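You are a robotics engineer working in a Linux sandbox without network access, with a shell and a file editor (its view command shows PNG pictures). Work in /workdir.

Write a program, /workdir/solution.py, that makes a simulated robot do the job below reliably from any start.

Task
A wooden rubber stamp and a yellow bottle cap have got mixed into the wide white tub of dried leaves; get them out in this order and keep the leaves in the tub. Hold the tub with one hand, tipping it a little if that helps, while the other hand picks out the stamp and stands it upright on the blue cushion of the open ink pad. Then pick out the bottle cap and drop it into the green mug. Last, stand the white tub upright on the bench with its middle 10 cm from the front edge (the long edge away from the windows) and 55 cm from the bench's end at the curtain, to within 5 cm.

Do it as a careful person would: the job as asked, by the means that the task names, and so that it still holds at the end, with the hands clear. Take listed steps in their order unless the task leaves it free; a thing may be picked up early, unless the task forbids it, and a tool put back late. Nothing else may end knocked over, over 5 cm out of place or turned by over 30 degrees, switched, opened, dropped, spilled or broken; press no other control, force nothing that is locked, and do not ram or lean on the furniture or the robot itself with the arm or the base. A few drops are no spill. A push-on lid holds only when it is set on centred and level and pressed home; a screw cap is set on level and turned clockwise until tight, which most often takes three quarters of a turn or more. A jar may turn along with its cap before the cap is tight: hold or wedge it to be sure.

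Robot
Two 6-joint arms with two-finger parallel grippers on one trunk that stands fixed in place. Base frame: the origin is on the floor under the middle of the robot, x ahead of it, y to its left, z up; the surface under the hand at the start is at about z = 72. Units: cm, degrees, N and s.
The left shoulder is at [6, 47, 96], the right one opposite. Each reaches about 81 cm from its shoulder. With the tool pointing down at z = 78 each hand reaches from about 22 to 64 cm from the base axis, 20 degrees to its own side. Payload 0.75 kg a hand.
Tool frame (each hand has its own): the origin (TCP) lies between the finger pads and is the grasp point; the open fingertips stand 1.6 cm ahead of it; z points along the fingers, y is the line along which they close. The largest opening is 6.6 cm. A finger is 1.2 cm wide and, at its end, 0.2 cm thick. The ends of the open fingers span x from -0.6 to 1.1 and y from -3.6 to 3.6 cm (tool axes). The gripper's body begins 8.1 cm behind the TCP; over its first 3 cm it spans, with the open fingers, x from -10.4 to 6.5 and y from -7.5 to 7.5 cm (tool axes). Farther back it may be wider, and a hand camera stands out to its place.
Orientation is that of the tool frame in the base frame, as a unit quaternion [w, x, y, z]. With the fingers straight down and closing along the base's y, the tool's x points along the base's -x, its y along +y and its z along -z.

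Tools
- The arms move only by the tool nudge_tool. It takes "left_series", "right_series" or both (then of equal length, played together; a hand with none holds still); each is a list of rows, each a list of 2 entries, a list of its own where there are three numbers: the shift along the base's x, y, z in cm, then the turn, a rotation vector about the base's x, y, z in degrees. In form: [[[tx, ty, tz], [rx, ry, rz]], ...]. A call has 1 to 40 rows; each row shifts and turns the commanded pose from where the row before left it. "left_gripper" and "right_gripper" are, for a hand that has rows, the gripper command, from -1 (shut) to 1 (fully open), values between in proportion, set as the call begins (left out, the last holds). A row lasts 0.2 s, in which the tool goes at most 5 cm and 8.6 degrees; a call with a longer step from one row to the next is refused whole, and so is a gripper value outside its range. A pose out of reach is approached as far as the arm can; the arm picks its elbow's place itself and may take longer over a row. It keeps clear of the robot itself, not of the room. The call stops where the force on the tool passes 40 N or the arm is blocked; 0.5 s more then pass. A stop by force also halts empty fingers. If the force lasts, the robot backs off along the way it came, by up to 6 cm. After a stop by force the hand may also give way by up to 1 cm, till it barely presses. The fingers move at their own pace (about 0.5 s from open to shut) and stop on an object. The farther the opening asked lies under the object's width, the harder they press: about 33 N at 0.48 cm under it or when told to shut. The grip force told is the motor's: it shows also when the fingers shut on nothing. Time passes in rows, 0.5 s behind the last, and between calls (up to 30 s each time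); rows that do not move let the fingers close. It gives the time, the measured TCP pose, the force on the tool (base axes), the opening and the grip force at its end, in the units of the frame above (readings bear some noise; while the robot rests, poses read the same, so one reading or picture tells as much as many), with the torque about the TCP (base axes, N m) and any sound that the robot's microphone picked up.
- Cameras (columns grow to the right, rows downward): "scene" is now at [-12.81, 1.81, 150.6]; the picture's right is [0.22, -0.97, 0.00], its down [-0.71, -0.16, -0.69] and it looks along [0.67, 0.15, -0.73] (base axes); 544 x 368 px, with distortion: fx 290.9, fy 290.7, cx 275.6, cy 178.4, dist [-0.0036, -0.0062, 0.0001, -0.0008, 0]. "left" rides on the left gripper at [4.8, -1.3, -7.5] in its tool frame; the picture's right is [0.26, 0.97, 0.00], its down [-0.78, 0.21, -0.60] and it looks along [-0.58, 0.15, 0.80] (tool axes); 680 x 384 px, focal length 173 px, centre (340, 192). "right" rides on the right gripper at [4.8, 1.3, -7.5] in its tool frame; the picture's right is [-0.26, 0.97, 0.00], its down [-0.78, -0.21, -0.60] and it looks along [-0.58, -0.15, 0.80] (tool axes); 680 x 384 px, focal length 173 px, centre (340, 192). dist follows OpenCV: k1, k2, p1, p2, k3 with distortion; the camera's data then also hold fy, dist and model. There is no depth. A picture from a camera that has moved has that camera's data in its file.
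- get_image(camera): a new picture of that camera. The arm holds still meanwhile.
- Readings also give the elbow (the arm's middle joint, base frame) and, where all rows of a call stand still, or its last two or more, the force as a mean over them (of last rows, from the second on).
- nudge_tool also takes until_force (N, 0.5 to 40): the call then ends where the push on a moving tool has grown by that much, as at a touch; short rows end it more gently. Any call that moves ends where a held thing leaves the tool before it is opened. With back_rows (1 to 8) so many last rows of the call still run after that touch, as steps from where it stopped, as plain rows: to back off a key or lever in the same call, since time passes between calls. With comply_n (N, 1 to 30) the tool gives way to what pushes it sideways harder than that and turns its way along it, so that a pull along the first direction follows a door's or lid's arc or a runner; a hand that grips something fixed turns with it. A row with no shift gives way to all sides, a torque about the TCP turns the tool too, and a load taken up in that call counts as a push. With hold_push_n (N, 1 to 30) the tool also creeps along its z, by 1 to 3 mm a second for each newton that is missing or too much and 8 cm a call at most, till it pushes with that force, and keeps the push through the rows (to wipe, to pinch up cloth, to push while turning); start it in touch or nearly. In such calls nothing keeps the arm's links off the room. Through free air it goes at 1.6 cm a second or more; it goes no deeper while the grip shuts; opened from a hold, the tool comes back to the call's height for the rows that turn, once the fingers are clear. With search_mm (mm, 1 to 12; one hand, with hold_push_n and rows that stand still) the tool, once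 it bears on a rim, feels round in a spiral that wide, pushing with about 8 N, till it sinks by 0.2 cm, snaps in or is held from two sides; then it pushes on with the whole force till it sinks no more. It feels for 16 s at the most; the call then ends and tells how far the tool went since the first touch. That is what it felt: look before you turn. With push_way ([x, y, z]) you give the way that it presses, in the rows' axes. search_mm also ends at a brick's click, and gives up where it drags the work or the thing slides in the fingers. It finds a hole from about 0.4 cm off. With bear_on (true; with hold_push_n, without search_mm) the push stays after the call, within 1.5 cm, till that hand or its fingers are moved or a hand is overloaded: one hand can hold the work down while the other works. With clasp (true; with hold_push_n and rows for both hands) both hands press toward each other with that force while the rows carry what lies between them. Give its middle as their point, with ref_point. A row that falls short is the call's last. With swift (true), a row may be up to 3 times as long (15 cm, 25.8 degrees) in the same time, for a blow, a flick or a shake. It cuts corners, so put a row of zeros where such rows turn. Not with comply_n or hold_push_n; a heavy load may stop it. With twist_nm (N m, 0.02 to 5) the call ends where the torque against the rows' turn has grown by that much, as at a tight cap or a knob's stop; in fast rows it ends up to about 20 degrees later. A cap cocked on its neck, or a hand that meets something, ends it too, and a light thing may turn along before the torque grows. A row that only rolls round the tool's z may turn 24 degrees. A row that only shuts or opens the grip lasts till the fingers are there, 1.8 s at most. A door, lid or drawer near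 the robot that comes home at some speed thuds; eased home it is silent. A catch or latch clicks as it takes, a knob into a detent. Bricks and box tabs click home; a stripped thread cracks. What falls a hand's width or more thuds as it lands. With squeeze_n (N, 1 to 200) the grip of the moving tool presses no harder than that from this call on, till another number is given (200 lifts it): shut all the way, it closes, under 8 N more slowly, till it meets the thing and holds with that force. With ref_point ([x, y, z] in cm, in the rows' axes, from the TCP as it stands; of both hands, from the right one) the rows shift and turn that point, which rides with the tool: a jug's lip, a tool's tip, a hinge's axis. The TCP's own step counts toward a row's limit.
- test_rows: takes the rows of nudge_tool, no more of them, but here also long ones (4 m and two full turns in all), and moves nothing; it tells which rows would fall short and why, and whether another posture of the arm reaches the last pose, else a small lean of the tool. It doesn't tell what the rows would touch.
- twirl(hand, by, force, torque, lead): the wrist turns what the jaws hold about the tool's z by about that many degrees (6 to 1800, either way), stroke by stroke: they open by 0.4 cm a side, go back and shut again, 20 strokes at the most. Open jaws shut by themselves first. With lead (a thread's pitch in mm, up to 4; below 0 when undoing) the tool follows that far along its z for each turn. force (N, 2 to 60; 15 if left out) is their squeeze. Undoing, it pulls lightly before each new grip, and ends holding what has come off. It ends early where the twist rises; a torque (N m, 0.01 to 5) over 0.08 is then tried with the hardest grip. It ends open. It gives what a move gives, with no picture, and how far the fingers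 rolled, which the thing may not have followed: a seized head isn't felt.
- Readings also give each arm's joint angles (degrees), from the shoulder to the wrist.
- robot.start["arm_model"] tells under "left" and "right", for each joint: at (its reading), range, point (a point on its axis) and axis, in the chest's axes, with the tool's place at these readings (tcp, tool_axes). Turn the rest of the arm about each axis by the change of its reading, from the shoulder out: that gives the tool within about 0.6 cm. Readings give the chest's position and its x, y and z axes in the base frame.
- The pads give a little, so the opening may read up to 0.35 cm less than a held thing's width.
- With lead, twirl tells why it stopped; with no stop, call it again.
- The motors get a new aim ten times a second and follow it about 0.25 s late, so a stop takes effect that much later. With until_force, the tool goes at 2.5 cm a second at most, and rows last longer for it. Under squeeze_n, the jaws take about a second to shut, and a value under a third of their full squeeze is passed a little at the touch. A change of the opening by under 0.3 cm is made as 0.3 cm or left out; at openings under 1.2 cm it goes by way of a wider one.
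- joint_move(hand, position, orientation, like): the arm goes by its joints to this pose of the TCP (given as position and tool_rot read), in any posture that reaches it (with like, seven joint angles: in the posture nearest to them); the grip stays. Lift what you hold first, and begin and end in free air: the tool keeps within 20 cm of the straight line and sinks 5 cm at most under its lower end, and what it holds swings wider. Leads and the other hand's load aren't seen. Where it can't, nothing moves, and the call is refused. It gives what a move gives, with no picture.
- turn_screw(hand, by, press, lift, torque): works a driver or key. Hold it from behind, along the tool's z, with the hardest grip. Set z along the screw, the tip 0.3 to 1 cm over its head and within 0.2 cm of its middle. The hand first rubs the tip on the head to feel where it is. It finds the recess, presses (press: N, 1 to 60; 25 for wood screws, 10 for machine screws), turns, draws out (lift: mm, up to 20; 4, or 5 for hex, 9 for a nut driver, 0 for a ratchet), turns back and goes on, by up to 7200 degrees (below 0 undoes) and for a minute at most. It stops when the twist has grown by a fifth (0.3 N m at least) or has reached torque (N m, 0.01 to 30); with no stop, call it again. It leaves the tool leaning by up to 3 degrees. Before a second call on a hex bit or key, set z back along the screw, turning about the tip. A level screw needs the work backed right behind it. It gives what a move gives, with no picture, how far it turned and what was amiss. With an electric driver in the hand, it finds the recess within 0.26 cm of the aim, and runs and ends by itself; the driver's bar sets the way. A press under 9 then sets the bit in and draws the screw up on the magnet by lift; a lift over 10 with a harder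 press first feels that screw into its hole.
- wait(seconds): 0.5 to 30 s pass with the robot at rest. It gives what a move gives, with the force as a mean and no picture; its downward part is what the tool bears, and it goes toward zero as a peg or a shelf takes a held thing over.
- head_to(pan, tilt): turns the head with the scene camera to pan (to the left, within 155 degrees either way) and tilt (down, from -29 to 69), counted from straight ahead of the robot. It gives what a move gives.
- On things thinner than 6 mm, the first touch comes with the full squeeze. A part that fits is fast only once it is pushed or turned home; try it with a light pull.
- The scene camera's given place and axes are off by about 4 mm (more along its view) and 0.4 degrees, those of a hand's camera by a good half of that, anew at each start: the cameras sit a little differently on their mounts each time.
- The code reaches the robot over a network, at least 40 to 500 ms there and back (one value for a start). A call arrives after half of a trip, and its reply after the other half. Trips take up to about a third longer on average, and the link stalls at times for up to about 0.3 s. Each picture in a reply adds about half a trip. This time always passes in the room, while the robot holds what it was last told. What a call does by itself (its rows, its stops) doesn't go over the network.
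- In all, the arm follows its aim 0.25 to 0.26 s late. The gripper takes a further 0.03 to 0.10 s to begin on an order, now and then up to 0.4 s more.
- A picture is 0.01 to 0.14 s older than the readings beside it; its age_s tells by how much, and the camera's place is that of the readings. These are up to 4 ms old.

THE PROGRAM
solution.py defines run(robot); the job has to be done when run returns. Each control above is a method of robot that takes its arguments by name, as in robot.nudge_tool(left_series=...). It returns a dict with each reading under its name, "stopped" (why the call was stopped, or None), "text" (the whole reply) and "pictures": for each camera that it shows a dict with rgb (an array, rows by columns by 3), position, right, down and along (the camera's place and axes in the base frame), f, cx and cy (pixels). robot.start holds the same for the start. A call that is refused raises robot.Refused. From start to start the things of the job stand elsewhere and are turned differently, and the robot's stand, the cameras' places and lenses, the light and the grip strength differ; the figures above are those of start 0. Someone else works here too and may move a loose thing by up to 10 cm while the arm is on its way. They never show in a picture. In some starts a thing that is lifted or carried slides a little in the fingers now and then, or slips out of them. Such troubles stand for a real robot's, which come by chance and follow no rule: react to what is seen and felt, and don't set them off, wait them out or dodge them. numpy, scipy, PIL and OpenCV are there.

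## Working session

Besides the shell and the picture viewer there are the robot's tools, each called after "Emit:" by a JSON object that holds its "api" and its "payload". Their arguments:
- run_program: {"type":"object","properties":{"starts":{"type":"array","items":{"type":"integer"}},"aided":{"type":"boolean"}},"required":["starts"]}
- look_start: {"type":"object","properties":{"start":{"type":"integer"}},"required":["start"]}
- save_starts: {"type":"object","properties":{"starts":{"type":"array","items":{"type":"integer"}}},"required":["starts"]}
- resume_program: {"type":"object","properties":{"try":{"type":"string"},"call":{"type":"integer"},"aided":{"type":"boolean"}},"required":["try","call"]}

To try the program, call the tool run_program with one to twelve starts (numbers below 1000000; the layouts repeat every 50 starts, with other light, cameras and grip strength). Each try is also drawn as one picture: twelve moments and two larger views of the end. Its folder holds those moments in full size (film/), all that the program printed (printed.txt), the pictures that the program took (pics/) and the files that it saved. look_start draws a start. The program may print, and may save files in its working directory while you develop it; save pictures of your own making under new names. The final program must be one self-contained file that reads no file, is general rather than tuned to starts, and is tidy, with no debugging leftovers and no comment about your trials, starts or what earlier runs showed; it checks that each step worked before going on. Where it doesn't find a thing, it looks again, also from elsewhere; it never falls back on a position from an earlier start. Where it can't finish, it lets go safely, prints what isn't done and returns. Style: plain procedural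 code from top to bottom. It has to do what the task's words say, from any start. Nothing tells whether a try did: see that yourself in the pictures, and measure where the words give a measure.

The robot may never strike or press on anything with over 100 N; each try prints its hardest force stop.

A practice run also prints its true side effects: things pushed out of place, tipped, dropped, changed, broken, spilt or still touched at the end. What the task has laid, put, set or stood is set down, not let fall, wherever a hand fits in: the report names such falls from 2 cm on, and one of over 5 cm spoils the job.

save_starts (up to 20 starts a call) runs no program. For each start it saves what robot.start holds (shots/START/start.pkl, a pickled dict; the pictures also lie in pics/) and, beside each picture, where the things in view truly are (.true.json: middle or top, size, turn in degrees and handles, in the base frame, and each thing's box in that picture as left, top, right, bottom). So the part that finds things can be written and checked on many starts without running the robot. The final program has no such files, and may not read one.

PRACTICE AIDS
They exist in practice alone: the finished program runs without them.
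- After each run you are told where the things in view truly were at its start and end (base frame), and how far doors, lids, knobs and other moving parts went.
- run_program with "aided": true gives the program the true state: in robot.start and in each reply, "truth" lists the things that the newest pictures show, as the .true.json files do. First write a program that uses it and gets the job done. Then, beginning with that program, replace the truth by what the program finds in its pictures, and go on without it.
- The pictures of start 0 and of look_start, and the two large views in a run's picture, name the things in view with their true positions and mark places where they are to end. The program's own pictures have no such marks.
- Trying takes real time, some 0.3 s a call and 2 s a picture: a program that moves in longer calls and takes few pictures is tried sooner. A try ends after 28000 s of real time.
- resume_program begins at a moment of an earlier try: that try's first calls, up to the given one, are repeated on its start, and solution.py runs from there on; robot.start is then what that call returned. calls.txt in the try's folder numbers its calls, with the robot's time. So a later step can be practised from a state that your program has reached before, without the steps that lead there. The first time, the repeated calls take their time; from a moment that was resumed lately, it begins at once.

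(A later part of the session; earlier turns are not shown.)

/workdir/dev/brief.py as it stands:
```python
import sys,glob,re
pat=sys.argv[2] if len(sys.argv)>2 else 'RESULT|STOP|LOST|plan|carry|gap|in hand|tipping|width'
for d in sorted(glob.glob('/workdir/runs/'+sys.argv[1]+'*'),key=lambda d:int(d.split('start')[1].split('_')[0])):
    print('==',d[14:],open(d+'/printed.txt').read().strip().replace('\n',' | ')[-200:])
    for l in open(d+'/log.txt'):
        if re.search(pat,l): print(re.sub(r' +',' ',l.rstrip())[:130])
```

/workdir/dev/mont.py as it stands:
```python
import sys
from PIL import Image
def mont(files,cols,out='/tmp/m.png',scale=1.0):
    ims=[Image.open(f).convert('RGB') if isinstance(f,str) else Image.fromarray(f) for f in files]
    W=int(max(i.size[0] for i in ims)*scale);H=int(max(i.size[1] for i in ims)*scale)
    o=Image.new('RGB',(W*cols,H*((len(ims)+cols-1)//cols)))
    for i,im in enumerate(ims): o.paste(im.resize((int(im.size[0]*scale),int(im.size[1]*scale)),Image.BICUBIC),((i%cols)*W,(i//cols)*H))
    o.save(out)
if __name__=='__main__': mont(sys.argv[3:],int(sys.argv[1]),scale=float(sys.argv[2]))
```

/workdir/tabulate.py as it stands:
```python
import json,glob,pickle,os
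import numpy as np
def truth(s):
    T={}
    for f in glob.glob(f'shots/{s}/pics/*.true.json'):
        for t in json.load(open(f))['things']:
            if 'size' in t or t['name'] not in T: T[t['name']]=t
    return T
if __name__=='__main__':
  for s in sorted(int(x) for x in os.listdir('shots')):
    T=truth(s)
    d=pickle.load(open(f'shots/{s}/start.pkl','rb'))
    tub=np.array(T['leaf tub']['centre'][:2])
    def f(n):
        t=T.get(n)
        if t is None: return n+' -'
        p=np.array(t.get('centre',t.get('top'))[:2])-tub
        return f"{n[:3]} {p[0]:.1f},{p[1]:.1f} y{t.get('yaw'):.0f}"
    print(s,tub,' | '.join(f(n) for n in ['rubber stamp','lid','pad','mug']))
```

```bash
cd /workdir; cat src/60_task.py src/70_debug.py; cat build.py
```

```text
# ----------------------------------------------------------------------------------- the tub

def take_hold(job, hand, grip):
    """Pinch the tub's wall; False if the tub is elsewhere than planned for, or was missed."""
    planned = place_of(job.tub)
    park(job, OTHER[hand])
    set_fingers(job, hand, RIM_OPENING)
    survey(job)
    travel(job, hand, job.tub @ rim_grip(*grip, 3.5) @ shift(0, 0, -6))
    if see(job, hand, 'tub').found is None or norm(place_of(job.tub) - planned) > 2.5:
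        return False
    move(job, hand, job.tub @ rim_grip(*grip, 3.5), pace=1.2, corrections=1)
    if see(job, hand, 'tub').found is not None and norm(place_of(job.tub) - planned) > 2.5:
        return False
    job.holder, job.grip = hand, grip
    if move(job, hand, job.tub @ rim_grip(*grip), pace=1.2):
        note(job, '   pinch', grip, 'off', place_of(inverse(job.tub @ rim_grip(*grip)) @ pose_now(job, hand)))  #D
        set_fingers(job, hand, 0, squeeze=6)
        if 0.12 < set_fingers(job, hand, 0) < 1.5:
            see_only(job, hand)  #D
            return True
    let_go_of_tub(job)
    return False


def let_go_of_tub(job):
    hand, job.holder = job.holder, None
    if hand is not None:
        set_fingers(job, hand, RIM_OPENING)
        raised = pose_now(job, hand) @ inverse(rim_grip(*job.grip)) @ rim_grip(*job.grip, 6)
        move(job, hand, raised, corrections=0)
        park(job, hand)


def carry_tub(job, end, yaw=None):
    """Carry the tub just above the bench to a spot and set it down there."""
    plan = min((plan_carry(job, hand, end, yaw) for hand in HANDS), key=lambda plan: plan.price)
    note(job, 'carry', plan)  #D
    hand = plan.hand
    if not take_hold(job, hand, plan.grip):
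        return
    start, held, lift = job.tub, rim_grip(*plan.grip), shift(0, 0, 0.9)
    tubs = tub_path(start, plan.end, plan.yaw, plan.bow, np.linspace(0, 1, 13))
    if move(job, hand, lift @ start @ held, pace=0.6, corrections=1) and sweep(job, hand, lift @ tubs @ held):
        see_only(job, hand)  #D
        move(job, hand, tubs[-1] @ held, pace=0.5, corrections=1)
    note(job, '   width', opening_of(job, hand))  #D
    now = pose_now(job, hand) @ inverse(held)
    moved = shift(*place_of(now)[:2], place_of(start)[2]) @ turn('z', yaw_of(now)) @ inverse(start)
    for name in [name for name in SOLIDS if in_tub(job, getattr(job, name))] + ['tub']:
        setattr(job, name, moved @ getattr(job, name))
    let_go_of_tub(job)


def prepare(job, hand, name, planner, may_move):
    """Plan to take a thing; if it is in the tub, the other hand takes hold of that.

    Gives the plan, or None if the tub was moved to a handier place or could not be held.
    """
    with_hold = in_tub(job, getattr(job, name))
    plan = planner(job, hand, with_hold, False)
    note(job, 'plan', name, plan.price, plan.best)  #D
    if with_hold and may_move and plan.price > 1.6:
        better = planner(job, hand, True, True)
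        note(job, 'plan moved', name, better.price, better.best)  #D
        if better.price < plan.price - 0.6:
            carry_tub(job, place_of(better.tub)[:2], better.yaw)
            return None
    if with_hold and not take_hold(job, OTHER[hand], plan.grip):
        return None
    return plan


def pick(job, hand, name, planner, plan, opening, squeeze):
    """Go to the stamp or the cap along the fingers, correcting by sight, and grip it.

    The grasp is planned anew after the first look. Gives that plan, or None if nothing was gripped.
    """
    set_fingers(job, hand, opening)
    travel(job, hand, getattr(job, name) @ plan.grasp @ shift(0, 0, -8))
    if not refit(job, hand, name):
        return None
    plan = planner(job, hand, False, False)
    note(job, 'replan', name, plan.price, plan.best)  #D
    travel(job, hand, getattr(job, name) @ plan.grasp @ shift(0, 0, -4.5))
    if refit(job, hand, name) and move(job, hand, getattr(job, name) @ plan.grasp, pace=1.0):
        note(job, '   gap', between_hands(hand, pose_now(job, hand), opening, pose_now(job, OTHER[hand]), 0.9), 'off', place_of(inverse(getattr(job, name) @ plan.grasp) @ pose_now(job, hand)))  #D
        see_only(job, hand)  #D
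        if set_fingers(job, hand, 0, squeeze) > 1:
            return plan
        set_fingers(job, hand, opening)
    move(job, hand, pose_now(job, hand) @ shift(0, 0, -7), corrections=0)
    return None


def holds(job, hand):
    if opening_of(job, hand) < 1:
        note(job, 'LOST', hand)  #D
        see_only(job, hand)  #D
        job.load[hand] = NOTHING
    return len(job.load[hand]) > 0


# --------------------------------------------------------------------------------- the stamp

def grasp_in_hand(job, hand, view, grasp):
    """Measure how the stamp hangs in the hand; gives the tool's pose in the stamp's frame."""
    tool = pose_now(job, hand)
    pose, share, _ = fit_solid([view], 'stamp', lambda x, y, z, a, b, c: tool @ shift(x, y, z) @ twist(a, b, c)
                               @ inverse(grasp), (1.2, 0.3, 1.2, 15, 30, 15), 1500, prior=25)
    note(job, '   in hand', place_of(inverse(tool) @ pose @ grasp), rotation_between(np.eye(4), inverse(tool) @ pose @ grasp), share, 'width', opening_of(job, hand))  #D
    draw(job, view, [apply(pose, part) for part in STAMP_PARTS], 'in hand', True)  #D
    return inverse(pose) @ tool if share > 0.55 else grasp


def stand_stamp(job, hand, plan):
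    """Lift the stamp, take it to the cushion, set it down and let go."""
    job.stamp, job.load[hand], grasp = None, apply(inverse(plan.grasp), STAMP_POINTS), plan.grasp
    move(job, hand, shift(0, 0, STAMP_LIFT + 0.5) @ pose_now(job, hand), pace=1.2, tolerance=0.7)
    if not holds(job, hand):
        return
    if job.holder is not None:
        poses = plan_tipping(job, hand)
        sweep(job, hand, poses)
        job.state = job.robot.wait(seconds=0.7)
        see_only(job, hand)  #D
        sweep(job, hand, poses[::-1])
        if not holds(job, hand):
            return
    for attempt in range(4):
        placed = stamp_on_pad(job, plan.half_turn, plan.askew) @ grasp
        views = shift(0, 0, -KNOB_HEIGHT) @ placed @ shift(-2.5, np.array([-8, 8]), -12)
        views[:, 2, 3] = np.maximum(views[:, 2, 3], placed[2, 3] + 5.5)
        costs = awkwardness(job, hand, views, 3) + norm(place_of(views) - place_of(job.tub)) / 50
        travel(job, hand, views[np.argsort(costs)[attempt % 2]])
        if not holds(job, hand):
            return
        if see(job, hand, 'pad').moved < 3:
            break
        survey(job)
    for height in (1.5, -0.4):
        placed = stamp_on_pad(job, plan.half_turn, plan.askew) @ grasp
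        move(job, hand, shift(0, 0, height) @ placed, pace=1.0, corrections=1)
        if not holds(job, hand):
            return
        grasp = grasp_in_hand(job, hand, take_view(job, hand), grasp)
    set_fingers(job, hand, FULL_OPENING)
    job.stamp, job.load[hand] = pose_now(job, hand) @ inverse(grasp), NOTHING
    move(job, hand, pose_now(job, hand) @ shift(0, 0, -7), corrections=0)


def put_stamp(job):
    hand = 'left' if place_of(job.pad)[1] > place_of(job.tub)[1] else 'right'
    for attempt in range(6):
        park(job, OTHER[hand])
        view = look_at(job, hand, 'tub', 10)
        job.stamp, share, _ = find_upright(job, view, 'stamp', place_of(job.tub), 3)
        if share < 0.55:
            raise Unfinished('the stamp was not found')
        plan = prepare(job, hand, 'stamp', plan_stamp, attempt < 2)
        if plan is None:
            continue
        plan = pick(job, hand, 'stamp', plan_stamp, plan, FULL_OPENING, 200)
        if plan is not None:
            stand_stamp(job, hand, plan)
            if job.stamp is None:
                let_go_of_tub(job)
                park(job, hand)
                survey(job)
                raise Unfinished('the stamp was lost')
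            view = look_at(job, hand, 'pad', 13)
            job.stamp, share, _ = find_upright(job, view, 'stamp', place_of(job.pad), 3)
            note(job, 'RESULT stamp', place_of(inverse(job.pad) @ job.stamp), wrap(yaw_of(job.stamp) - yaw_of(job.pad), 180), share)  #D
            let_go_of_tub(job)
            return
        let_go_of_tub(job)
    raise Unfinished('the stamp could not be taken')


# ----------------------------------------------------------------------------------- the cap

def drop_cap(job, hand):
    job.cap, job.load[hand] = None, circle(CAP_RADIUS, TIP, 6)
    move(job, hand, pose_now(job, hand) @ shift(0, 0, -8), pace=1.5, corrections=0)
    see_only(job, hand)  #D
    if not holds(job, hand):
        return
    look_at(job, hand, 'mug', 7)
    if not holds(job, hand):
        return
    tips = pose_now(job, hand) @ shift(0.2, 0, 1)
    move(job, hand, at(place_of(job.mug) + (0, 0, 0.6) - place_of(tips)) @ pose_now(job, hand), pace=1.2)
    see_only(job, hand)  #D
    set_fingers(job, hand, CAP_OPENING + 0.4)
    job.load[hand] = NOTHING
    move(job, hand, shift(0, 0, 5) @ pose_now(job, hand), corrections=0)


def cap_in_mug(job, hand):
    view = look_at(job, hand, 'mug', 7, steep=4)
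    amount = densest(view, 'yellow', np.r_[place_of(job.mug)[:2], BENCH + 1.8], 3, 0.8)[1]
    note(job, 'RESULT cap in mug', amount)  #D
    return amount > 0.3


def put_cap(job):
    hand = 'left' if place_of(job.mug)[1] > place_of(job.tub)[1] else 'right'
    for attempt in range(6):
        park(job, OTHER[hand])
        survey(job)
        view = look_at(job, hand, 'tub', 10)
        job.cap, share, _ = find_upright(job, view, 'cap', place_of(job.tub), 3)
        if share < 0.4:
            raise Unfinished('the cap was not found')
        plan = prepare(job, hand, 'cap', plan_cap, attempt < 2)
        if plan is None:
            continue
        if pick(job, hand, 'cap', plan_cap, plan, CAP_OPENING, 15) is not None:
            drop_cap(job, hand)
            let_go_of_tub(job)
            if cap_in_mug(job, hand):
                return
        let_go_of_tub(job)
    raise Unfinished('the cap could not be taken')


def put_tub(job):
    for attempt in range(5):
        find_things(job)
        note(job, 'RESULT tub', place_of(job.tub)[:2] - job.goal, 'goal', job.goal)  #D
        if attempt > 0 and norm(place_of(job.tub)[:2] - job.goal) < 2.5:
            return
        carry_tub(job, job.goal)
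    raise Unfinished('the tub does not stand at its place')


# ----------------------------------------------------------------------------------- the job

def run(robot):
    job = SimpleNamespace(robot=robot, state=robot.start, holder=None, grip=None,
                          tub=None, pad=None, mug=None, stamp=None, cap=None, front=None, goal=None,
                          load={hand: NOTHING for hand in HANDS},
                          offset={hand: np.zeros(6) for hand in HANDS},
                          lag={hand: np.zeros(6) for hand in HANDS},
                          spread={hand: np.diag(JOINT_DOUBT ** 2) for hand in HANDS})
    job.learnt_at = {hand: joints_now(job, hand) for hand in HANDS}
    job.pictures, job.drawn, job.moves = [], [], []  #D
    job.commanded = {hand: read_pose(job, hand) for hand in HANDS}  #D
    try:
        end = find_end(job, find_things(job))
        job.front = find_front(job)
        job.goal = np.array([job.front + GOAL_FROM_FRONT, end - GOAL_FROM_END])
        put_stamp(job)
        put_cap(job)
        put_tub(job)
    except (Unfinished, robot.Refused) as trouble:
        print('Not done:', trouble)
    finally:  #D
        dump(job)  #D
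#D{
import pickle
def fmt(a):
    if isinstance(a, (np.ndarray, list, tuple)):
        return '[' + ' '.join(fmt(v) for v in a) + ']'
    if isinstance(a, (float, np.floating)):
        return '%.2f' % a if abs(a) < 10 else '%.1f' % a
    if isinstance(a, SimpleNamespace):
        return ' '.join(k + '=' + fmt(v) for k, v in vars(a).items())
    return str(a)
LINES = []
def note(job, *a, level=1):
    LINES.append('%5.1f ' % job.state['time_s'] + ' '.join(fmt(v) for v in a))
def draw(job, view, sets, label, hull=False):
    again = job.drawn and job.drawn[-1][0] == len(job.pictures)
    im = job.drawn.pop()[1] if again else view.rgb.copy()
    for pts in sets:
        u = np.int32(np.clip(project(view, pts), -999, 1999) * 16)
        if hull:
            cv2.polylines(im, [cv2.convexHull(u)], True, (0, 255, 255), 1, cv2.LINE_AA, 4)
        else:
            for p in u: cv2.circle(im, (int(p[0]), int(p[1])), 12, (255, 0, 0), -1, cv2.LINE_AA, 4)
    cv2.putText(im, '%d %s' % (len(job.pictures) - 1, label), (4, 355 if again else 378 if len(im) > 370 else 364), 0, 0.7, (255, 255, 0), 2)
    job.drawn.append((len(job.pictures), im))
def see_only(job, cam):
    draw(job, take_view(job, cam), [], cam)
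def track(job, hand, rows):
    P = job.commanded[hand].copy()
    for t, r in rows:
        P[:3, 3] += t
        P[:3, :3] = Rotation.from_rotvec(r, degrees=True).as_matrix() @ P[:3, :3]
    job.commanded[hand] = read_pose(job, hand) if job.state['stopped'] else P
def dump(job):
    open('log.txt', 'w').write('\n'.join(LINES) + '\n')
    pickle.dump(dict(pictures=job.pictures, drawn=job.drawn, moves=job.moves), open('log.pkl', 'wb'))
    print('time', job.state['time_s'], 'pictures', len(job.pictures))
#D}
import glob,sys,re
src=''.join(open(f).read() for f in sorted(glob.glob('/workdir/src/[0-9]*.py')))
open('/workdir/dev/sol_dev.py','w').write(src)
final='--final' in sys.argv
if final:
    src=re.sub(r'(?ms)^#D\{.*?^#D\}\n','',src)
    src=''.join(l for l in src.splitlines(True) if not l.rstrip().endswith('#D'))
if '--lib' not in sys.argv: open('/workdir/solution.py','w').write(src.rstrip()+'\n')
print('lines',src.count('\n'))

import symtable,builtins,ast
top=symtable.symtable(src,'s','exec'); defined={s.get_name() for s in top.get_symbols() if s.is_assigned() or s.is_imported() or s.is_namespace()}|set(dir(builtins))
used=set()
def walk(t):
    for s in t.get_symbols():
        if s.is_referenced() and (s.is_global() or t is top):
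            used.add(s.get_name())
            if s.get_name() not in defined: print('UNDEFINED',s.get_name(),'in',t.get_name())
    for c in t.get_children(): walk(c)
walk(top)
print('unused:',sorted(defined-used-set(dir(builtins))-{'run'}))
if final: print('long lines',[i+1 for i,l in enumerate(src.splitlines()) if len(l)>110])
```

```bash
cd /workdir; python dev/brief.py 017_start6 "RESULT|STOP|LOST|plan|carry|gap|upright|refit|pinch|width" | cut -c1-230 | tail -50; echo; python dev/brief.py 017_start4 "RESULT|STOP|LOST|plan|carry|gap|upright|refit|pinch|width" | cut -c1-230 | tail -36
```

```text
120.2 gap 1.80 off [-0.22 -0.02 0.12]
145.5 in hand [0.49 -0.11 -0.81] [3.22 5.89 -0.82] 0.95 width 2.59
148.6 in hand [0.12 -0.08 0.17] [0.95 5.05 -0.66] 0.83 width 2.57
156.2 upright stamp [47.0 21.1 79.6] from spot [0.57 -0.29] -44.1 share 0.85 score 714.9
156.2 RESULT stamp [-0.61 -0.19 6.20] 0.60 0.85
182.0 upright cap [36.5 4.79 73.7] from spot [-2.17 -0.02] 0.00 share 0.74 score 232.4
182.0 plan cap 51.9 [-40.0 19.3 0.79 -34.9 55.1 0.82 0.00 0.00 0.00]
182.0 plan moved cap 2.17 [0.00 32.9 0.94 34.9 41.2 0.05 -0.28 -2.00 -96.4]
182.0 carry hand=left grip=[-151.7 1.36 0.93] end=[38.3 2.80] yaw=-96.5 bow=0.40 price=0.00
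208.4 pinch [-151.7 1.36 0.93] off [-0.03 0.08 0.01]
225.4 width 0.47
243.5 upright cap [38.7 3.58 73.7] from spot [0.25 1.08] 0.00 share 0.75 score 221.7
243.5 plan cap 2.40 [-34.8 24.5 0.80 -65.8 -49.4 0.00 0.00 0.00 0.00]
243.5 plan moved cap 2.10 [-29.8 26.8 0.55 16.7 39.3 0.52 0.06 0.43 26.8]
267.5 pinch [108.0 -49.4 0.00] off [0.21 -0.00 -0.08]
284.6 refit cap [0.90 -2.50 -0.04] share 0.04
296.2 upright cap [38.6 -0.30 73.7] from spot [0.29 -3.00] 0.00 share 0.65 score 190.5
296.2 plan cap 25.9 [29.0 0.00 0.12 -45.0 38.5 0.76 0.00 0.00 0.00]
326.5 pinch [-32.7 38.5 0.76] off [-0.14 -0.03 0.04]
338.5 STOPPED right stopped in row 4 (right hand): the arm was blocked (hand on the other arm); the commanded pose is now the meas
338.5 refit cap [-0.25 -0.46 0.01] share 0.88
338.5 replan cap 25.2 [16.5 0.00 0.36 13.1 -4.06 0.94 0.00 0.00 0.00]
347.0 refit cap [-0.24 0.12 0.50] share 0.83
351.1 gap -1.82 off [-0.94 0.80 -4.03]
377.0 upright cap [36.7 -2.53 73.7] from spot [-0.18 -2.99] 0.00 share 0.79 score 266.5
377.0 plan cap 17.6 [29.5 0.00 0.22 -45.0 38.0 0.62 0.00 0.00 0.00]
392.5 pinch [-41.8 38.0 0.62] off [0.14 0.08 0.00]
402.9 STOPPED right stopped in row 21 (right hand): the force on the tool passed its limit at 40 N (the readings are from after th
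402.9 refit cap [0.37 -0.35 0.02] share 0.88
402.9 replan cap 15.8 [40.0 0.00 0.00 45.0 5.78 0.14 0.00 0.00 0.00]
410.2 refit cap [-0.43 1.32 0.69] share 0.81
412.6 STOPPED right stopped in row 5 (right hand): the arm was blocked; the commanded pose is now the measured one [8.40 6.50 -4.6
427.4 upright cap [37.3 -2.38 73.7] from spot [0.91 -2.95] 0.00 share 0.86 score 319.3
427.4 plan cap 18.0 [26.8 0.00 0.11 -45.0 41.9 0.82 0.00 0.00 0.00]
444.8 pinch [-21.2 41.9 0.82] off [0.06 0.15 -0.05]
457.6 STOPPED right stopped in row 3 (right hand): the arm was blocked (hand on the other arm); the commanded pose is now the meas
457.6 refit cap [0.18 0.17 0.05] share 0.90
457.6 replan cap 18.6 [30.1 0.00 0.01 7.49 -7.43 0.09 0.00 0.00 0.00]
464.2 refit cap [-1.97 1.09 0.78] share 0.72
469.0 gap -0.73 off [-3.59 0.71 -2.90]
477.0 STOPPED right stopped in row 7 (right hand): the force on the tool passed its limit at 40 N (the readings are from after the
502.3 RESULT cap in mug 0.00
507.1 upright cap [34.4 -2.33 73.7] from spot [0.79 -2.33] 0.00 share 0.76 score 259.8
507.1 plan cap 16.8 [31.2 0.00 0.06 -45.0 44.9 0.75 0.00 0.00 0.00]
527.6 pinch [-19.6 44.9 0.75] off [0.02 0.11 -0.03]
540.0 refit cap [0.11 -0.15 0.08] share 0.71
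540.0 replan cap 16.3 [18.5 0.02 0.17 -40.9 2.74 0.66 0.00 0.00 0.00]
545.6 refit cap [-0.02 0.01 0.13] share 0.74
549.9 gap -1.36 off [-0.45 0.70 -3.03]
560.5 STOPPED right stopped in row 5 (right hand): the force on the tool passed its limit at 40 N (the readings are from after the

 19.4 plan stamp 0.78 [167.7 44.4 14.4 0.77 -2.28 -157.2 -36.2 0.29 0.00 0.00]
 46.0 pinch [-157.2 -36.2 0.29] off [0.22 -0.02 0.09]
 57.6 refit stamp [-1.00 -0.04 -0.17] share 0.58
 57.6 replan stamp 0.99 [156.4 39.6 5.05 0.57 0.05 -185.0 -7.88 0.31 0.00 0.00]
 62.8 refit stamp [0.61 -0.26 -0.11] share 0.56
 66.0 gap 1.09 off [-0.16 -0.01 -0.10]
 92.0 in hand [0.46 -0.01 -0.77] [0.45 4.70 -7.25] 0.96 width 2.52
 96.2 in hand [0.03 -0.06 0.09] [1.74 2.44 -0.41] 0.85 width 2.52
105.2 upright stamp [33.1 15.1 79.6] from spot [-0.10 -0.61] 85.7 share 0.86 score 682.6
105.2 RESULT stamp [0.62 -0.06 6.20] -0.71 0.86
129.9 upright cap [38.7 -1.77 73.7] from spot [-0.44 -3.00] 0.00 share 0.75 score 252.1
129.9 plan cap 20.4 [-40.0 0.00 0.72 -33.6 52.4 0.32 0.00 0.00 0.00]
129.9 plan moved cap 2.71 [-0.00 26.5 0.96 -14.4 -49.3 0.41 -3.56 -2.31 122.2]
129.9 carry hand=right grip=[-154.9 9.44 0.95] end=[35.6 -1.03] yaw=122.3 bow=-0.56 price=0.02
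150.6 pinch [-154.9 9.44 0.95] off [-0.00 0.13 0.05]
171.2 width 0.22
188.5 upright cap [38.3 0.15 73.7] from spot [2.58 1.32] 0.00 share 0.79 score 242.8
188.5 plan cap 1.93 [-0.01 24.7 0.69 -17.8 -56.4 0.19 0.00 0.00 0.00]
188.5 plan moved cap 2.00 [8.52 32.1 0.90 -8.27 -54.9 0.13 -0.47 1.71 -13.1]
216.3 pinch [-112.6 -56.4 0.19] off [0.20 -0.07 -0.07]
232.5 refit cap [-2.12 0.62 0.07] share 0.74
232.5 replan cap 6.94 [-40.0 30.1 0.95 -35.7 9.56 0.23 0.00 0.00 0.00]
236.8 refit cap [-0.02 0.10 0.08] share 0.72
242.6 gap 0.52 off [1.00 0.69 -0.17]
248.1 STOPPED right stopped in row 8 (right hand): the held thing left the tool; the commanded pose is now the measured one [-1.80
248.1 LOST right
262.1 RESULT cap in mug 0.00
266.3 upright cap [33.8 -0.06 73.7] from spot [-1.78 1.66] 0.00 share 0.73 score 220.6
266.3 plan cap 3.57 [-3.38 22.6 0.96 -16.3 -47.6 0.38 0.00 0.00 0.00]
290.3 pinch [-1.21 -47.6 0.38] off [0.07 0.11 0.20]
305.3 refit cap [0.71 -0.48 0.07] share 0.83
305.3 replan cap 1.87 [2.06 20.9 0.76 -9.13 8.87 0.42 0.00 0.00 0.00]
309.7 refit cap [0.05 -0.09 0.09] share 0.83
313.9 gap 0.62 off [0.17 -0.10 -0.02]
344.6 RESULT cap in mug 0.09
348.7 upright cap [33.0 1.42 73.7] from spot [-2.93 2.88] 0.00 share 0.00 score -216.6
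```

```bash
cd /workdir; cat dev/show.py dev/ed.py dev/fake.py dev/brief.py; ls dev; ls runs/017_start6; ls shots | head -50; cat shots/0/pics/*scene*.true.json 2>/dev/null | head -80
```

```text
import sys,pickle,glob; sys.path.insert(0,'/workdir/dev')
from mont import mont
d=sorted(glob.glob('/workdir/runs/'+sys.argv[1]+'*'))[-1]
D=pickle.load(open(d+'/log.pkl','rb'))['drawn']
want=eval(sys.argv[2]) if len(sys.argv)>2 else range(999)
mont([im for n,im in D if n-1 in want],int(sys.argv[3]) if len(sys.argv)>3 else 4,scale=float(sys.argv[4]) if len(sys.argv)>4 else .55)
import glob
def sub(old, new):
    hits=[f for f in glob.glob('/workdir/src/*.py') if old in open(f).read()]
    assert len(hits)==1, (hits, old)
    s=open(hits[0]).read(); assert s.count(old)==1,('twice',old)
    s=s.replace(old,new); open(hits[0],'w').write(s)
def func(name, new):
    """replace a whole top-level function"""
    import re
    hits=[f for f in glob.glob('/workdir/src/*.py') if '\ndef '+name+'(' in open(f).read()]
    assert len(hits)==1,(hits,name)
    s=open(hits[0]).read(); a=s.index('\ndef '+name+'(')+1
    m=re.search(r'\n\n\n(?=\S)',s[a:]); b=a+m.start()+1 if m else len(s)
    if new: s=s[:a]+new.strip('\n')+'\n'+s[b:]
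    else: s=s[:a]+s[b+2:]
    open(hits[0],'w').write(s)
def before(name, new):
    sub('\ndef '+name+'(', '\n'+new.strip('\n')+'\n\n\ndef '+name+'(')
import sys,pickle,time; sys.path.insert(0,'/workdir/dev'); sys.path.insert(0,'/workdir')
from sol_dev import *
from tabulate import truth
np.set_printoptions(precision=1,suppress=True,linewidth=170)
def setpose(job,h,P):
    q=Rotation.from_matrix(P[:3,:3]).as_quat()
    job.state[h+'_position']=place_of(P); job.state[h+'_tool_rot']=[q[3],*q[:3]]; job.state[h+'_width']=6.6
def fake(s):
    T=truth(s); job=SimpleNamespace(state={},load={h:NOTHING for h in HANDS},offset={h:np.zeros(6) for h in HANDS})
    for h in HANDS: setpose(job,h,shift(33,40*SIDE[h],100)@pointing(0,0))
    c=T['leaf tub']['centre']; job.tub=shift(c[0],c[1],77.6); job.stamp=job.tub@shift(1,.2,1)@turn('z',-89); job.cap=job.tub@shift(-2.3,-.1,-3.9)
    job.pad=at(T['pad']['top'])@turn('z',T['pad']['yaw'])
    m=T['mug']; job.mug=shift(*m['centre'][:2],81.5)@turn('z',m['yaw'])@shift(-1.9,0,0)
    b=T['packing bench']['top']; job.front=b[0]-35.5; job.goal=np.array([job.front+10,b[1]+11])
    return job
import sys,glob,re
pat=sys.argv[2] if len(sys.argv)>2 else 'RESULT|STOP|LOST|plan|carry|gap|in hand|tipping|width'
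for d in sorted(glob.glob('/workdir/runs/'+sys.argv[1]+'*'),key=lambda d:int(d.split('start')[1].split('_')[0])):
    print('==',d[14:],open(d+'/printed.txt').read().strip().replace('\n',' | ')[-200:])
    for l in open(d+'/log.txt'):
        if re.search(pat,l): print(re.sub(r' +',' ',l.rstrip())[:130])
base.py
brief.py
cam.py
ed.py
fake.py
fric.py
geom0.py
hand.py
mont.py
probe_tip.py
rim0.py
show.py
showlog.py
showp.py
sol_dev.py
src_v1
t1.py
t2.py
t3.py
t4.py
t5.py
t6.py
t7.py
calls.txt
film
film.png
log.pkl
log.txt
pics
printed.txt
solution.py
0
1
10
11
12
13
14
15
16
17
18
19
2
20
21
22
23
24
25
26
27
28
29
3
30
31
32
33
34
35
36
37
38
39
4
5
6
7
8
9
{"time_s": 0.0, "things": [{"name": "leaf tub", "centre": [49.6, 1.1, 74.8], "size": [11.8, 11.8, 5.6], "yaw": -90.0, "tilt": 0, "foot_top_z": [72.0, 77.6], "box": [301, 183, 338, 217]}, {"name": "rubber stamp", "centre": [50.6, 1.3, 76.3], "size": [6.2, 3.2, 7.8], "yaw": -89.0, "tilt": 0, "foot_top_z": [72.4, 80.2], "handles": [[50.6, 1.3, 78.5]], "box": [309, 186, 328, 207]}, {"name": "pad", "top": [42.1, 23.4, 73.4], "size": [9.6, 5.8], "yaw": -171.0}, {"name": "lid", "centre": [47.3, 1.0, 73.0], "size": [3.2, 3.2, 1.3], "yaw": -90.0, "tilt": 0, "foot_top_z": [72.4, 73.7], "box": [313, 205, 322, 209]}, {"name": "mug", "centre": [44.0, -31.7, 76.7], "size": [11.6, 7.8, 9.5], "yaw": -92.0, "tilt": 0, "foot_top_z": [72.0, 81.5], "handles": [[43.9, -37.0, 77.5]], "box": [403, 208, 449, 247]}, {"name": "packing bench", "top": [63.5, -11.0, 72.0], "size": [130.0, 70.0], "yaw": -90.0}, {"name": "ink pad", "centre": [42.6, 19.8, 72.8], "size": [11.0, 14.4, 1.6], "yaw": -171.0, "tilt": 0, "foot_top_z": [72.0, 73.6], "box": [235, 196, 282, 227]}]}
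```

```bash
cd /workdir; grep -n "pic" runs/017_start6/log.txt | cut -c1-100 | sed -n 1,40p; python dev/show.py 017_start6 "list(range(22,38))" 4 0.7
```

```text
9: 18.9    see left tub pic 1 [-0.82 0.52 0.30] share 0.96
13: 23.8    see left tub pic 2 [0.24 -0.51 0.25] share 1.00
26: 48.7    see right tub pic 4 [0.30 -0.57 -0.21] share 0.89
29: 51.4    see right tub pic 5 [-0.03 0.11 0.05] share 0.79
43: 80.1    see left tub pic 8 [0.03 -0.75 -0.04] share 1.00
52: 96.2    see right tub pic 10 [-0.67 0.12 -0.23] share 0.74
56: 99.9    see right tub pic 11 [-0.01 0.04 -0.03] share 0.61
63:113.2    see left tub pic 13 [0.09 0.96 -0.56] share 0.86
69:117.6    see left tub pic 14 [-0.01 0.05 0.08] share 0.74
79:139.9    see left pad pic 17 [-0.56 0.31 -0.55] share 0.97
89:156.2    see left pad pic 20 [0.12 -0.42 0.17] share 0.81
101:182.0    see right tub pic 22 [-0.06 0.06 -0.10] share 0.99
114:202.8    see left tub pic 24 [-0.55 -0.67 0.37] share 0.88
118:206.3    see left tub pic 25 [-0.03 0.02 0.01] share 0.79
136:243.5    see right tub pic 29 [-0.38 -0.02 0.10] share 0.89
148:262.8    see left tub pic 31 [-0.37 0.44 -0.56] share 0.64
151:265.4    see left tub pic 32 [-0.08 0.07 0.07] share 0.60
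159:284.6    see right tub pic 34 [-0.08 -0.12 0.00] share 0.62
168:296.2    see right tub pic 36 [-0.04 0.08 0.08] share 0.97
179:318.5    see left tub pic 38 [-0.79 -0.88 0.01] share 1.00
183:322.2    see left tub pic 39 [-0.08 0.02 0.02] share 0.90
193:338.5    see right tub pic 41 [0.30 -0.50 -0.05] share 0.47
200:347.0    see right tub pic 42 [-0.40 0.61 -0.55] share 0.31
201:347.0    see right tub pic 42 [-0.40 0.61 -0.55] share 0.31
223:377.0    see right tub pic 45 [-1.06 -2.04 -0.15] share 0.92
232:387.6    see left tub pic 47 [0.09 -0.41 0.00] share 1.00
235:390.4    see left tub pic 48 [-0.24 0.02 0.10] share 0.89
243:402.9    see right tub pic 50 [-0.28 0.44 -0.15] share 0.49
250:410.2    see right tub pic 51 [-2.22 1.00 0.68] share 0.38
251:410.2    see right tub pic 51 [-2.23 0.97 0.70] share 0.38
267:427.4    see right tub pic 53 [-0.84 0.36 0.03] share 1.00
277:439.0    see left tub pic 55 [-0.39 -0.19 0.02] share 0.97
281:442.8    see left tub pic 56 [-0.04 0.04 -0.06] share 0.81
290:457.6    see right tub pic 58 [-0.27 0.22 -0.05] share 0.44
297:464.2    see right tub pic 59 [-2.48 0.27 0.24] share 0.35
298:464.2    see right tub pic 59 [-2.48 0.27 0.24] share 0.35
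307:482.4    see right mug pic 62 [-0.43 -0.02 -0.25] share 0.96
317:502.3    see right mug pic 64 [0.34 -0.02 0.26] share 0.99
323:507.1    see right tub pic 66 [0.51 0.39 0.23] share 0.94
332:521.7    see left tub pic 68 [0.21 0.15 0.01] share 1.00
```

View /tmp/m.png

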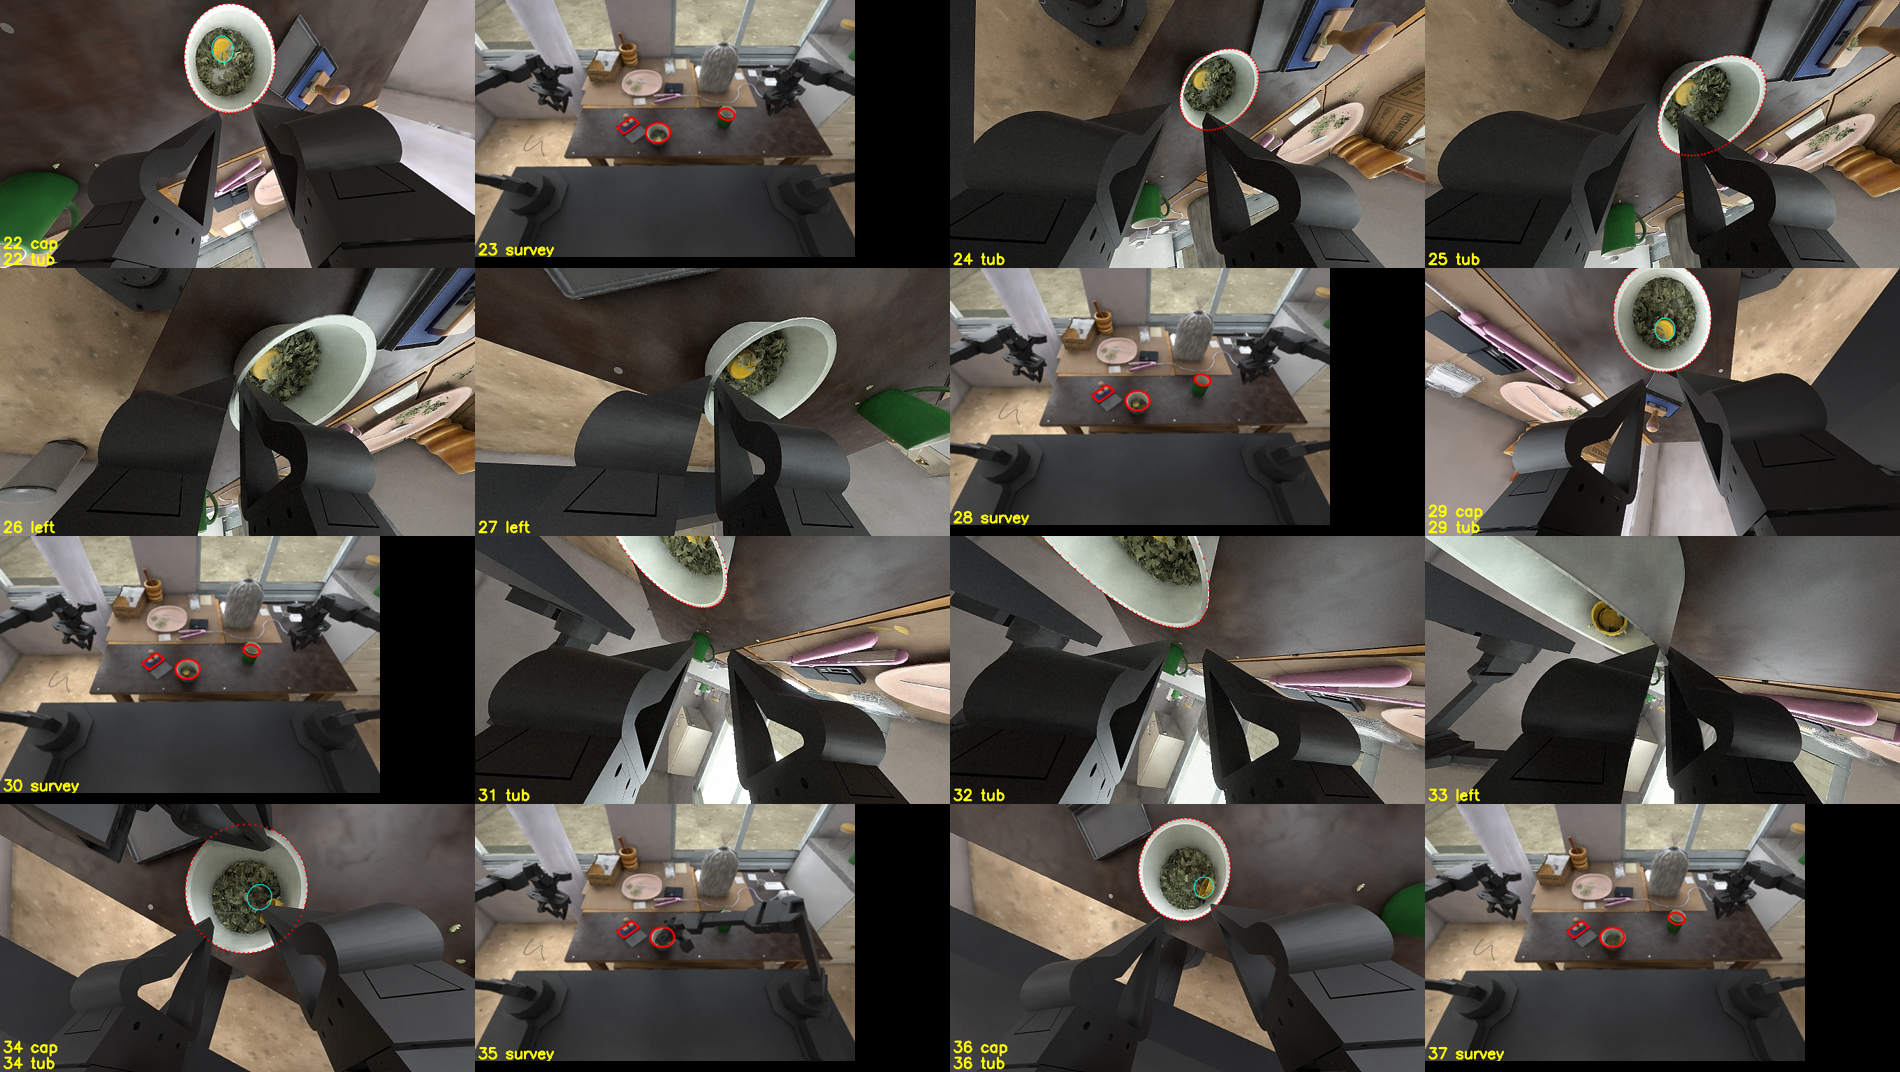

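```bash
cd /workdir; awk 'NR>1' runs/017_start6/calls.txt | awk '{ if ($0 ~ /2[5-7][0-9]\./) print substr($0,1,170) }' | head -30; grep -n "^26[0-9]\|^27[0-9]" runs/017_start6/log.txt | cut -c1-170; cat dev/probe_tip.py | head -40; grep -h fingers runs/01[57]_start*/log.txt | grep " 0 ->" | awk '{print $3,$6,$7}' | head -100 | paste - - - - - -
```

```text
118 253.4 s nudge_tool
119 254.7 s nudge_tool
120 255.8 s nudge_tool
121 256.0 s get_image
122 260.6 s nudge_tool
123 261.7 s nudge_tool
124 262.8 s nudge_tool
125 262.9 s get_image
126 265.4 s nudge_tool
127 265.6 s get_image
128 267.5 s nudge_tool
129 270.3 s nudge_tool
130 271.4 s nudge_tool
131 271.5 s get_image
132 272.9 s nudge_tool
146:261.7    move left 0 left [-0.18 0.06 -1.16] [0.77 1.01 0.07]
147:262.8    move left 1 left [0.02 -0.01 -0.12] [-0.28 0.05 0.07]
148:262.8    see left tub pic 31 [-0.37 0.44 -0.56] share 0.64
149:262.8       learn left err [0.37 -0.44 0.56 -1.19 0.82] offs [0.63 0.10 -0.09 -1.02 -0.26 7.59]
150:265.4    move left 0 left [-0.04 -0.00 -0.03] [-0.12 -0.04 0.19]
151:265.4    see left tub pic 32 [-0.08 0.07 0.07] share 0.60
152:265.4       learn left err [0.08 -0.07 -0.07 0.12 -0.32] offs [0.62 0.16 -0.14 -0.89 -0.36 7.36]
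153:267.5    move left 0 left [-0.06 0.19 -0.10] [0.20 -0.07 0.28]
154:267.5    pinch [108.0 -49.4 0.00] off [0.21 -0.00 -0.08]
155:270.3    fingers left 0 -> 0.59 7.10 None
156:271.4    fingers left 0 -> 0.52 33.4 None
157:272.9    fingers right 4.20 -> 4.23 0.00 None

def run(robot):
    job = SimpleNamespace(robot=robot, state=robot.start, holder='right', grip=None,
                          tub=None, pad=None, mug=None, stamp=None, cap=None, front=18.3, goal=None,
                          load={hand: NOTHING for hand in HANDS},
                          offset={hand: np.zeros(6) for hand in HANDS},
                          lag={hand: np.zeros(6) for hand in HANDS},
                          spread={hand: np.diag(JOINT_DOUBT ** 2) for hand in HANDS})
    job.state = robot.wait(seconds=0.5)
    job.learnt_at = {hand: joints_now(job, hand) for hand in HANDS}
    job.pictures, job.drawn, job.moves = [], [], []
    job.commanded = {hand: read_pose(job, hand) for hand in HANDS}
    hand = 'left'
    tool = pose_now(job, hand)
    pivot = place_of(tool) - (0, 0, 4.8)
    job.tub = shift(pivot[0] - 0.7, pivot[1], 77.6)
    def pose_for(direction, yaw, angle, up=1.0):
        return at(pivot + (0, 0, up)) @ turn('z', direction) @ turn('y', angle) @ turn('z', yaw - direction) @ at(-pivot) @ tool
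    def cost(direction, yaw):
        total = (yaw / 100) ** 2
        for s in (0.5, 1):
            pose = pose_for(direction, yaw * s, 70 * s)
            total = total + awkwardness(job, hand, pose, 2.6) + crowding(job, hand, pose, 2.6)
        return total
    best, price = minimise(cost, (-180, -90), (180, 90))
    print(best, price, joints_now(job, hand), joints_for(hand, pose_for(*best, 70)))
    see_only(job, hand)
    for angle in (25, 35, 45, 55, 62, 70, 35, 0):
        move(job, hand, pose_for(best[0], best[1] * angle / 70, angle), pace=1.5, corrections=0)
        see_only(job, hand)
    dump(job)
right 0.23 33.4	right 0.49 32.4	left 2.58 32.8	right 0.23 32.9	left 0.42 33.0	right 3.08 12.4
right 0.38 32.9	left 0.22 30.2	right 0.35 29.5	left 2.50 30.2	right 0.22 30.1	left 0.55 29.9
right 3.06 14.5	left 0.20 29.8	right 0.35 22.5	left 2.62 22.0	right 0.22 21.9	left 0.38 22.3
right 3.10 13.2	right 0.22 21.6	right 0.32 10.9	right 0.32 11.0	left 2.56 32.8	right 0.28 8.10
right 0.20 32.6	left 0.50 7.50	left 0.44 33.0	right 2.44 16.0	left 0.58 7.50	left 0.52 32.9
right 3.14 13.0	right 0.59 4.50	right 0.59 4.20	left 2.42 30.1	left 0.25 7.70	left 0.25 7.00
left 0.37 6.80	left 0.28 30.0	left 0.47 7.30	left 0.40 29.5	right 3.07 14.3	left 0.25 7.60
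left 0.19 29.7	right 0.38 7.80	right 0.32 33.3	right 0.54 4.10	right 0.54 4.90	left 2.59 32.6
left 0.49 7.40	left 0.49 7.10	left 0.59 7.10	left 0.52 33.4	left 0.43 10.7	left 0.43 10.3
right 0.00 25.8	left 0.58 6.40	left 0.50 32.9	left 0.43 8.90	left 0.38 33.1	right 3.92 14.5
left 0.43 8.40	left 0.38 32.7	right 0.00 9.90	right 0.54 4.50	right 0.54 4.70	left 2.55 33.2
right 0.51 6.10	right 0.41 32.3	left 0.48 8.00	left 0.44 33.1	right 3.13 12.3	right 0.24 7.70
right 0.20 32.8	right 0.53 7.50	right 0.46 21.6	left 2.71 22.0	right 0.26 6.90	right 0.23 22.1
right 0.26 7.10	right 0.23 21.8	left 0.46 7.60	left 0.40 22.6	right 3.10 14.7	right 0.26 7.40
right 0.20 21.1	right 0.26 7.90	right 0.22 33.0	right 0.61 7.40	right 0.56 33.2	left 2.58 32.8
left 0.28 8.10	left 0.22 33.1	left 0.28 8.10	left 0.22 32.5	left 0.40 8.30	left 0.34 33.2
right 3.10 12.8	left 0.40 7.40	left 0.34 32.8			
```

```bash
cd /workdir; cp solution.py dev/solution_017.py; cat > dev/probe_pinch.py <<'EOF'

def run(robot):
    import time
    def tr(label, cam='left'):
        r = robot.get_image(camera=cam)
        T = r.get('truth')
        if isinstance(T, dict): T = T.get('things', T)
        out = []
        for t in T or []:
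            if t['name'] in ('lid', 'leaf tub'):
                out.append('%s %s tilt %s yaw %s' % (t['name'], t['centre'], t.get('tilt'), t.get('yaw')))
        print(label, ' | '.join(out))
    def fingers(sq):
        s = robot.nudge_tool(left_series=[[[0, 0, 0], [0, 0, 0]]] * 2, left_gripper=-1, squeeze_n=sq)
        print('squeeze', sq, s['time_s'], s['left_width'], s['left_grip_force'], s['left_force'], s['left_position'])
    tr('start')
    fingers(6)
    for k in range(3): tr('soft'); robot.wait(seconds=0.5)
    fingers(12)
    for k in range(3): tr('12'); robot.wait(seconds=0.5)
    fingers(200)
    for k in range(4): tr('full'); robot.wait(seconds=0.5)
    for rep in range(3):
        robot.nudge_tool(left_series=[[[0, 0, 0], [0, 0, 0]]] * 2, left_gripper=-0.15)
        tr('open'); robot.wait(seconds=3); tr('open')
        fingers(6); tr('soft'); fingers(200); tr('full'); robot.wait(seconds=0.5); tr('full')
EOF
cp dev/probe_pinch.py solution.py
```

```text
(no output)
```

Emit:
{"api": "resume_program", "payload": {"try": "017_start6", "call": 128, "aided": true}}

```text
start 6: the program ran to its end; ended at 320 s after 54 calls; force stops 0; side effects: leaf tub is still touched; picture: runs/018_start6/film.png
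truly, at the start (base frame, cm): leaf tub middle [49.6, -3.9, 74.8], turned -90.0 degrees; rubber stamp middle [50.6, -3.7, 76.3], turned -89.0 degrees; pad top [46.2, 21.1, 73.4], turned 135.0 degrees; lid middle [47.3, -4.0, 73.0], turned -90.0 degrees; mug middle [49.9, -31.0, 76.7], turned 10.0 degrees; packing bench top [63.5, -16.0, 72.0], turned -90.0 degrees; ink pad middle [43.6, 18.6, 72.8], turned 135.0 degrees
truly, at the end (base frame, cm): leaf tub middle [37.9, 2.1, 74.9], turned 159.0 degrees; rubber stamp middle [46.8, 20.9, 77.3], turned -44.0 degrees; pad top [46.2, 21.1, 73.4], turned 135.0 degrees; lid middle [36.8, -0.4, 73.5], turned 121.0 degrees; mug middle [49.9, -31.0, 76.7], turned 10.0 degrees; packing bench top [63.5, -16.0, 72.0], turned -90.0 degrees; ink pad middle [43.6, 18.6, 72.8], turned 135.0 degrees; dried leaf middle [62.4, 7.6, 72.4], turned 45.0 degrees; crimping iron jaw middle [65.1, 0.7, 73.5], turned to 16.0 degrees (shut 16.0, open 0.0); unsealed tea bag middle [64.9, 16.3, 72.5], its own corners [[67.1, 20.3, 72.6], [61.7, 19.6, 72.6], [62.7, 12.6, 72.5], [68.1, 13.4, 72.5]], 100% lying open; mini crimping iron middle [68.2, -1.2, 73.5], turned 93.0 degrees; pocket scale middle [76.4, -1.7, 73.2], turned -96.0 degrees; scale lid middle [75.8, -7.7, 73.9], turned to 180.0 degrees (shut 0.0, open 180.0); plastic plate middle [81.5, 16.0, 73.4], turned -90.0 degrees; plastic spoon middle [81.9, 12.5, 73.0], turned 71.0 degrees
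truly, parts that move: crimping iron jaw turns from 16 (shut) to 0 (open) degrees: 16 at the start, 16 to 16 on the way, 16 at the end; scale lid turns from 0 (shut) to 180 (open) degrees: 180 at the start, 180 to 180 on the way, 180 at the end
06, 77.51]
12 leaf tub [37.9, 1.8, 74.8] tilt 0 yaw 163.0 | lid [37.6, -1.9, 74.7] tilt 109 yaw 146.0
12 leaf tub [37.9, 1.8, 74.8] tilt 0 yaw 163.0 | lid [37.7, -1.9, 74.7] tilt 109 yaw 147.0
12 leaf tub [37.9, 1.8, 74.8] tilt 0 yaw 163.0 | lid [37.7, -1.9, 74.7] tilt 109 yaw 149.0
squeeze 200 281.1 0.52 33.1 [-4.4, 3.7, 4.0] [42.94, 3.05, 77.49]
full leaf tub [37.9, 1.8, 74.8] tilt 0 yaw 164.0 | lid [37.7, -1.9, 74.7] tilt 109 yaw 149.0
full leaf tub [37.9, 1.8, 74.8] tilt 0 yaw 164.0 | lid [37.7, -2.0, 74.7] tilt 109 yaw 149.0
full leaf tub [37.9, 1.8, 74.8] tilt 0 yaw 164.0 | lid [37.7, -2.0, 74.7] tilt 109 yaw 149.0
full leaf tub [37.9, 1.8, 74.8] tilt 0 yaw 164.0 | lid [37.7, -2.0, 74.7] tilt 109 yaw 150.0
open leaf tub [37.9, 1.8, 74.8] tilt 0 yaw 164.0 | lid [37.8, -2.0, 74.6] tilt 109 yaw 150.0
open leaf tub [37.9, 1.8, 74.8] tilt 0 yaw 164.0 | lid [37.9, -1.9, 74.5] tilt 111 yaw 152.0
squeeze 6 295.2 0.59 7.6 [-1.3, 0.8, 1.9] [42.92, 3.11, 77.31]
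soft leaf tub [37.9, 1.9, 74.9] tilt 0 yaw 162.0 | lid [37.1, -1.1, 74.0] tilt 137 yaw 132.0
squeeze 200 296.5 0.54 33.1 [-2.0, 0.8, 3.5] [42.9, 3.1, 77.3]
full leaf tub [37.9, 1.9, 74.8] tilt 0 yaw 162.0 | lid [37.1, -1.0, 74.0] tilt 137 yaw 131.0
full leaf tub [37.9, 1.9, 74.8] tilt 0 yaw 162.0 | lid [37.1, -1.0, 74.0] tilt 138 yaw 131.0
open leaf tub [37.9, 1.9, 74.8] tilt 0 yaw 162.0 | lid [37.1, -1.0, 73.9] tilt 137 yaw 131.0
open leaf tub [37.9, 1.9, 74.8] tilt 0 yaw 162.0 | lid [37.1, -1.0, 73.9] tilt 141 yaw 129.0
squeeze 6 306.6 0.59 6.9 [1.8, -1.1, 2.3] [42.92, 3.06, 77.28]
soft leaf tub [37.9, 2.0, 74.9] tilt 1 yaw 160.0 | lid [36.9, -0.7, 73.7] tilt 162 yaw 119.0
squeeze 200 307.9 0.52 32.8 [-0.8, 1.3, 3.2] [42.91, 3.07, 77.26]
full leaf tub [37.9, 2.0, 74.9] tilt 1 yaw 161.0 | lid [36.9, -0.6, 73.6] tilt 166 yaw 120.0
full leaf tub [37.9, 2.0, 74.9] tilt 0 yaw 161.0 | lid [36.9, -0.6, 73.6] tilt 166 yaw 120.0
open leaf tub [37.9, 2.0, 74.8] tilt 0 yaw 161.0 | lid [36.9, -0.6, 73.5] tilt 167 yaw 121.0
open leaf tub [37.9, 2.0, 74.8] tilt 0 yaw 161.0 | lid [36.9, -0.6, 73.5] tilt 169 yaw 122.0
squeeze 6 317.3 0.61 5.0 [-3.0, 1.1, 3.0] [42.84, 3.17, 77.13]
soft leaf tub [37.9, 2.1, 74.9] tilt 0 yaw 159.0 | lid [36.7, -0.4, 73.5] tilt 166 yaw 121.0
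squeeze 200 318.6 0.61 4.7 [-2.1, 0.7, 3.0] [42.84, 3.17, 77.13]
full leaf tub [37.9, 2.1, 74.9] tilt 0 yaw 159.0 | lid [36.8, -0.4, 73.5] tilt 168 yaw 121.0
full leaf tub [37.9, 2.1, 74.9] tilt 0 yaw 159.0 | lid [36.8, -0.4, 73.5] tilt 168 yaw 121.0
```

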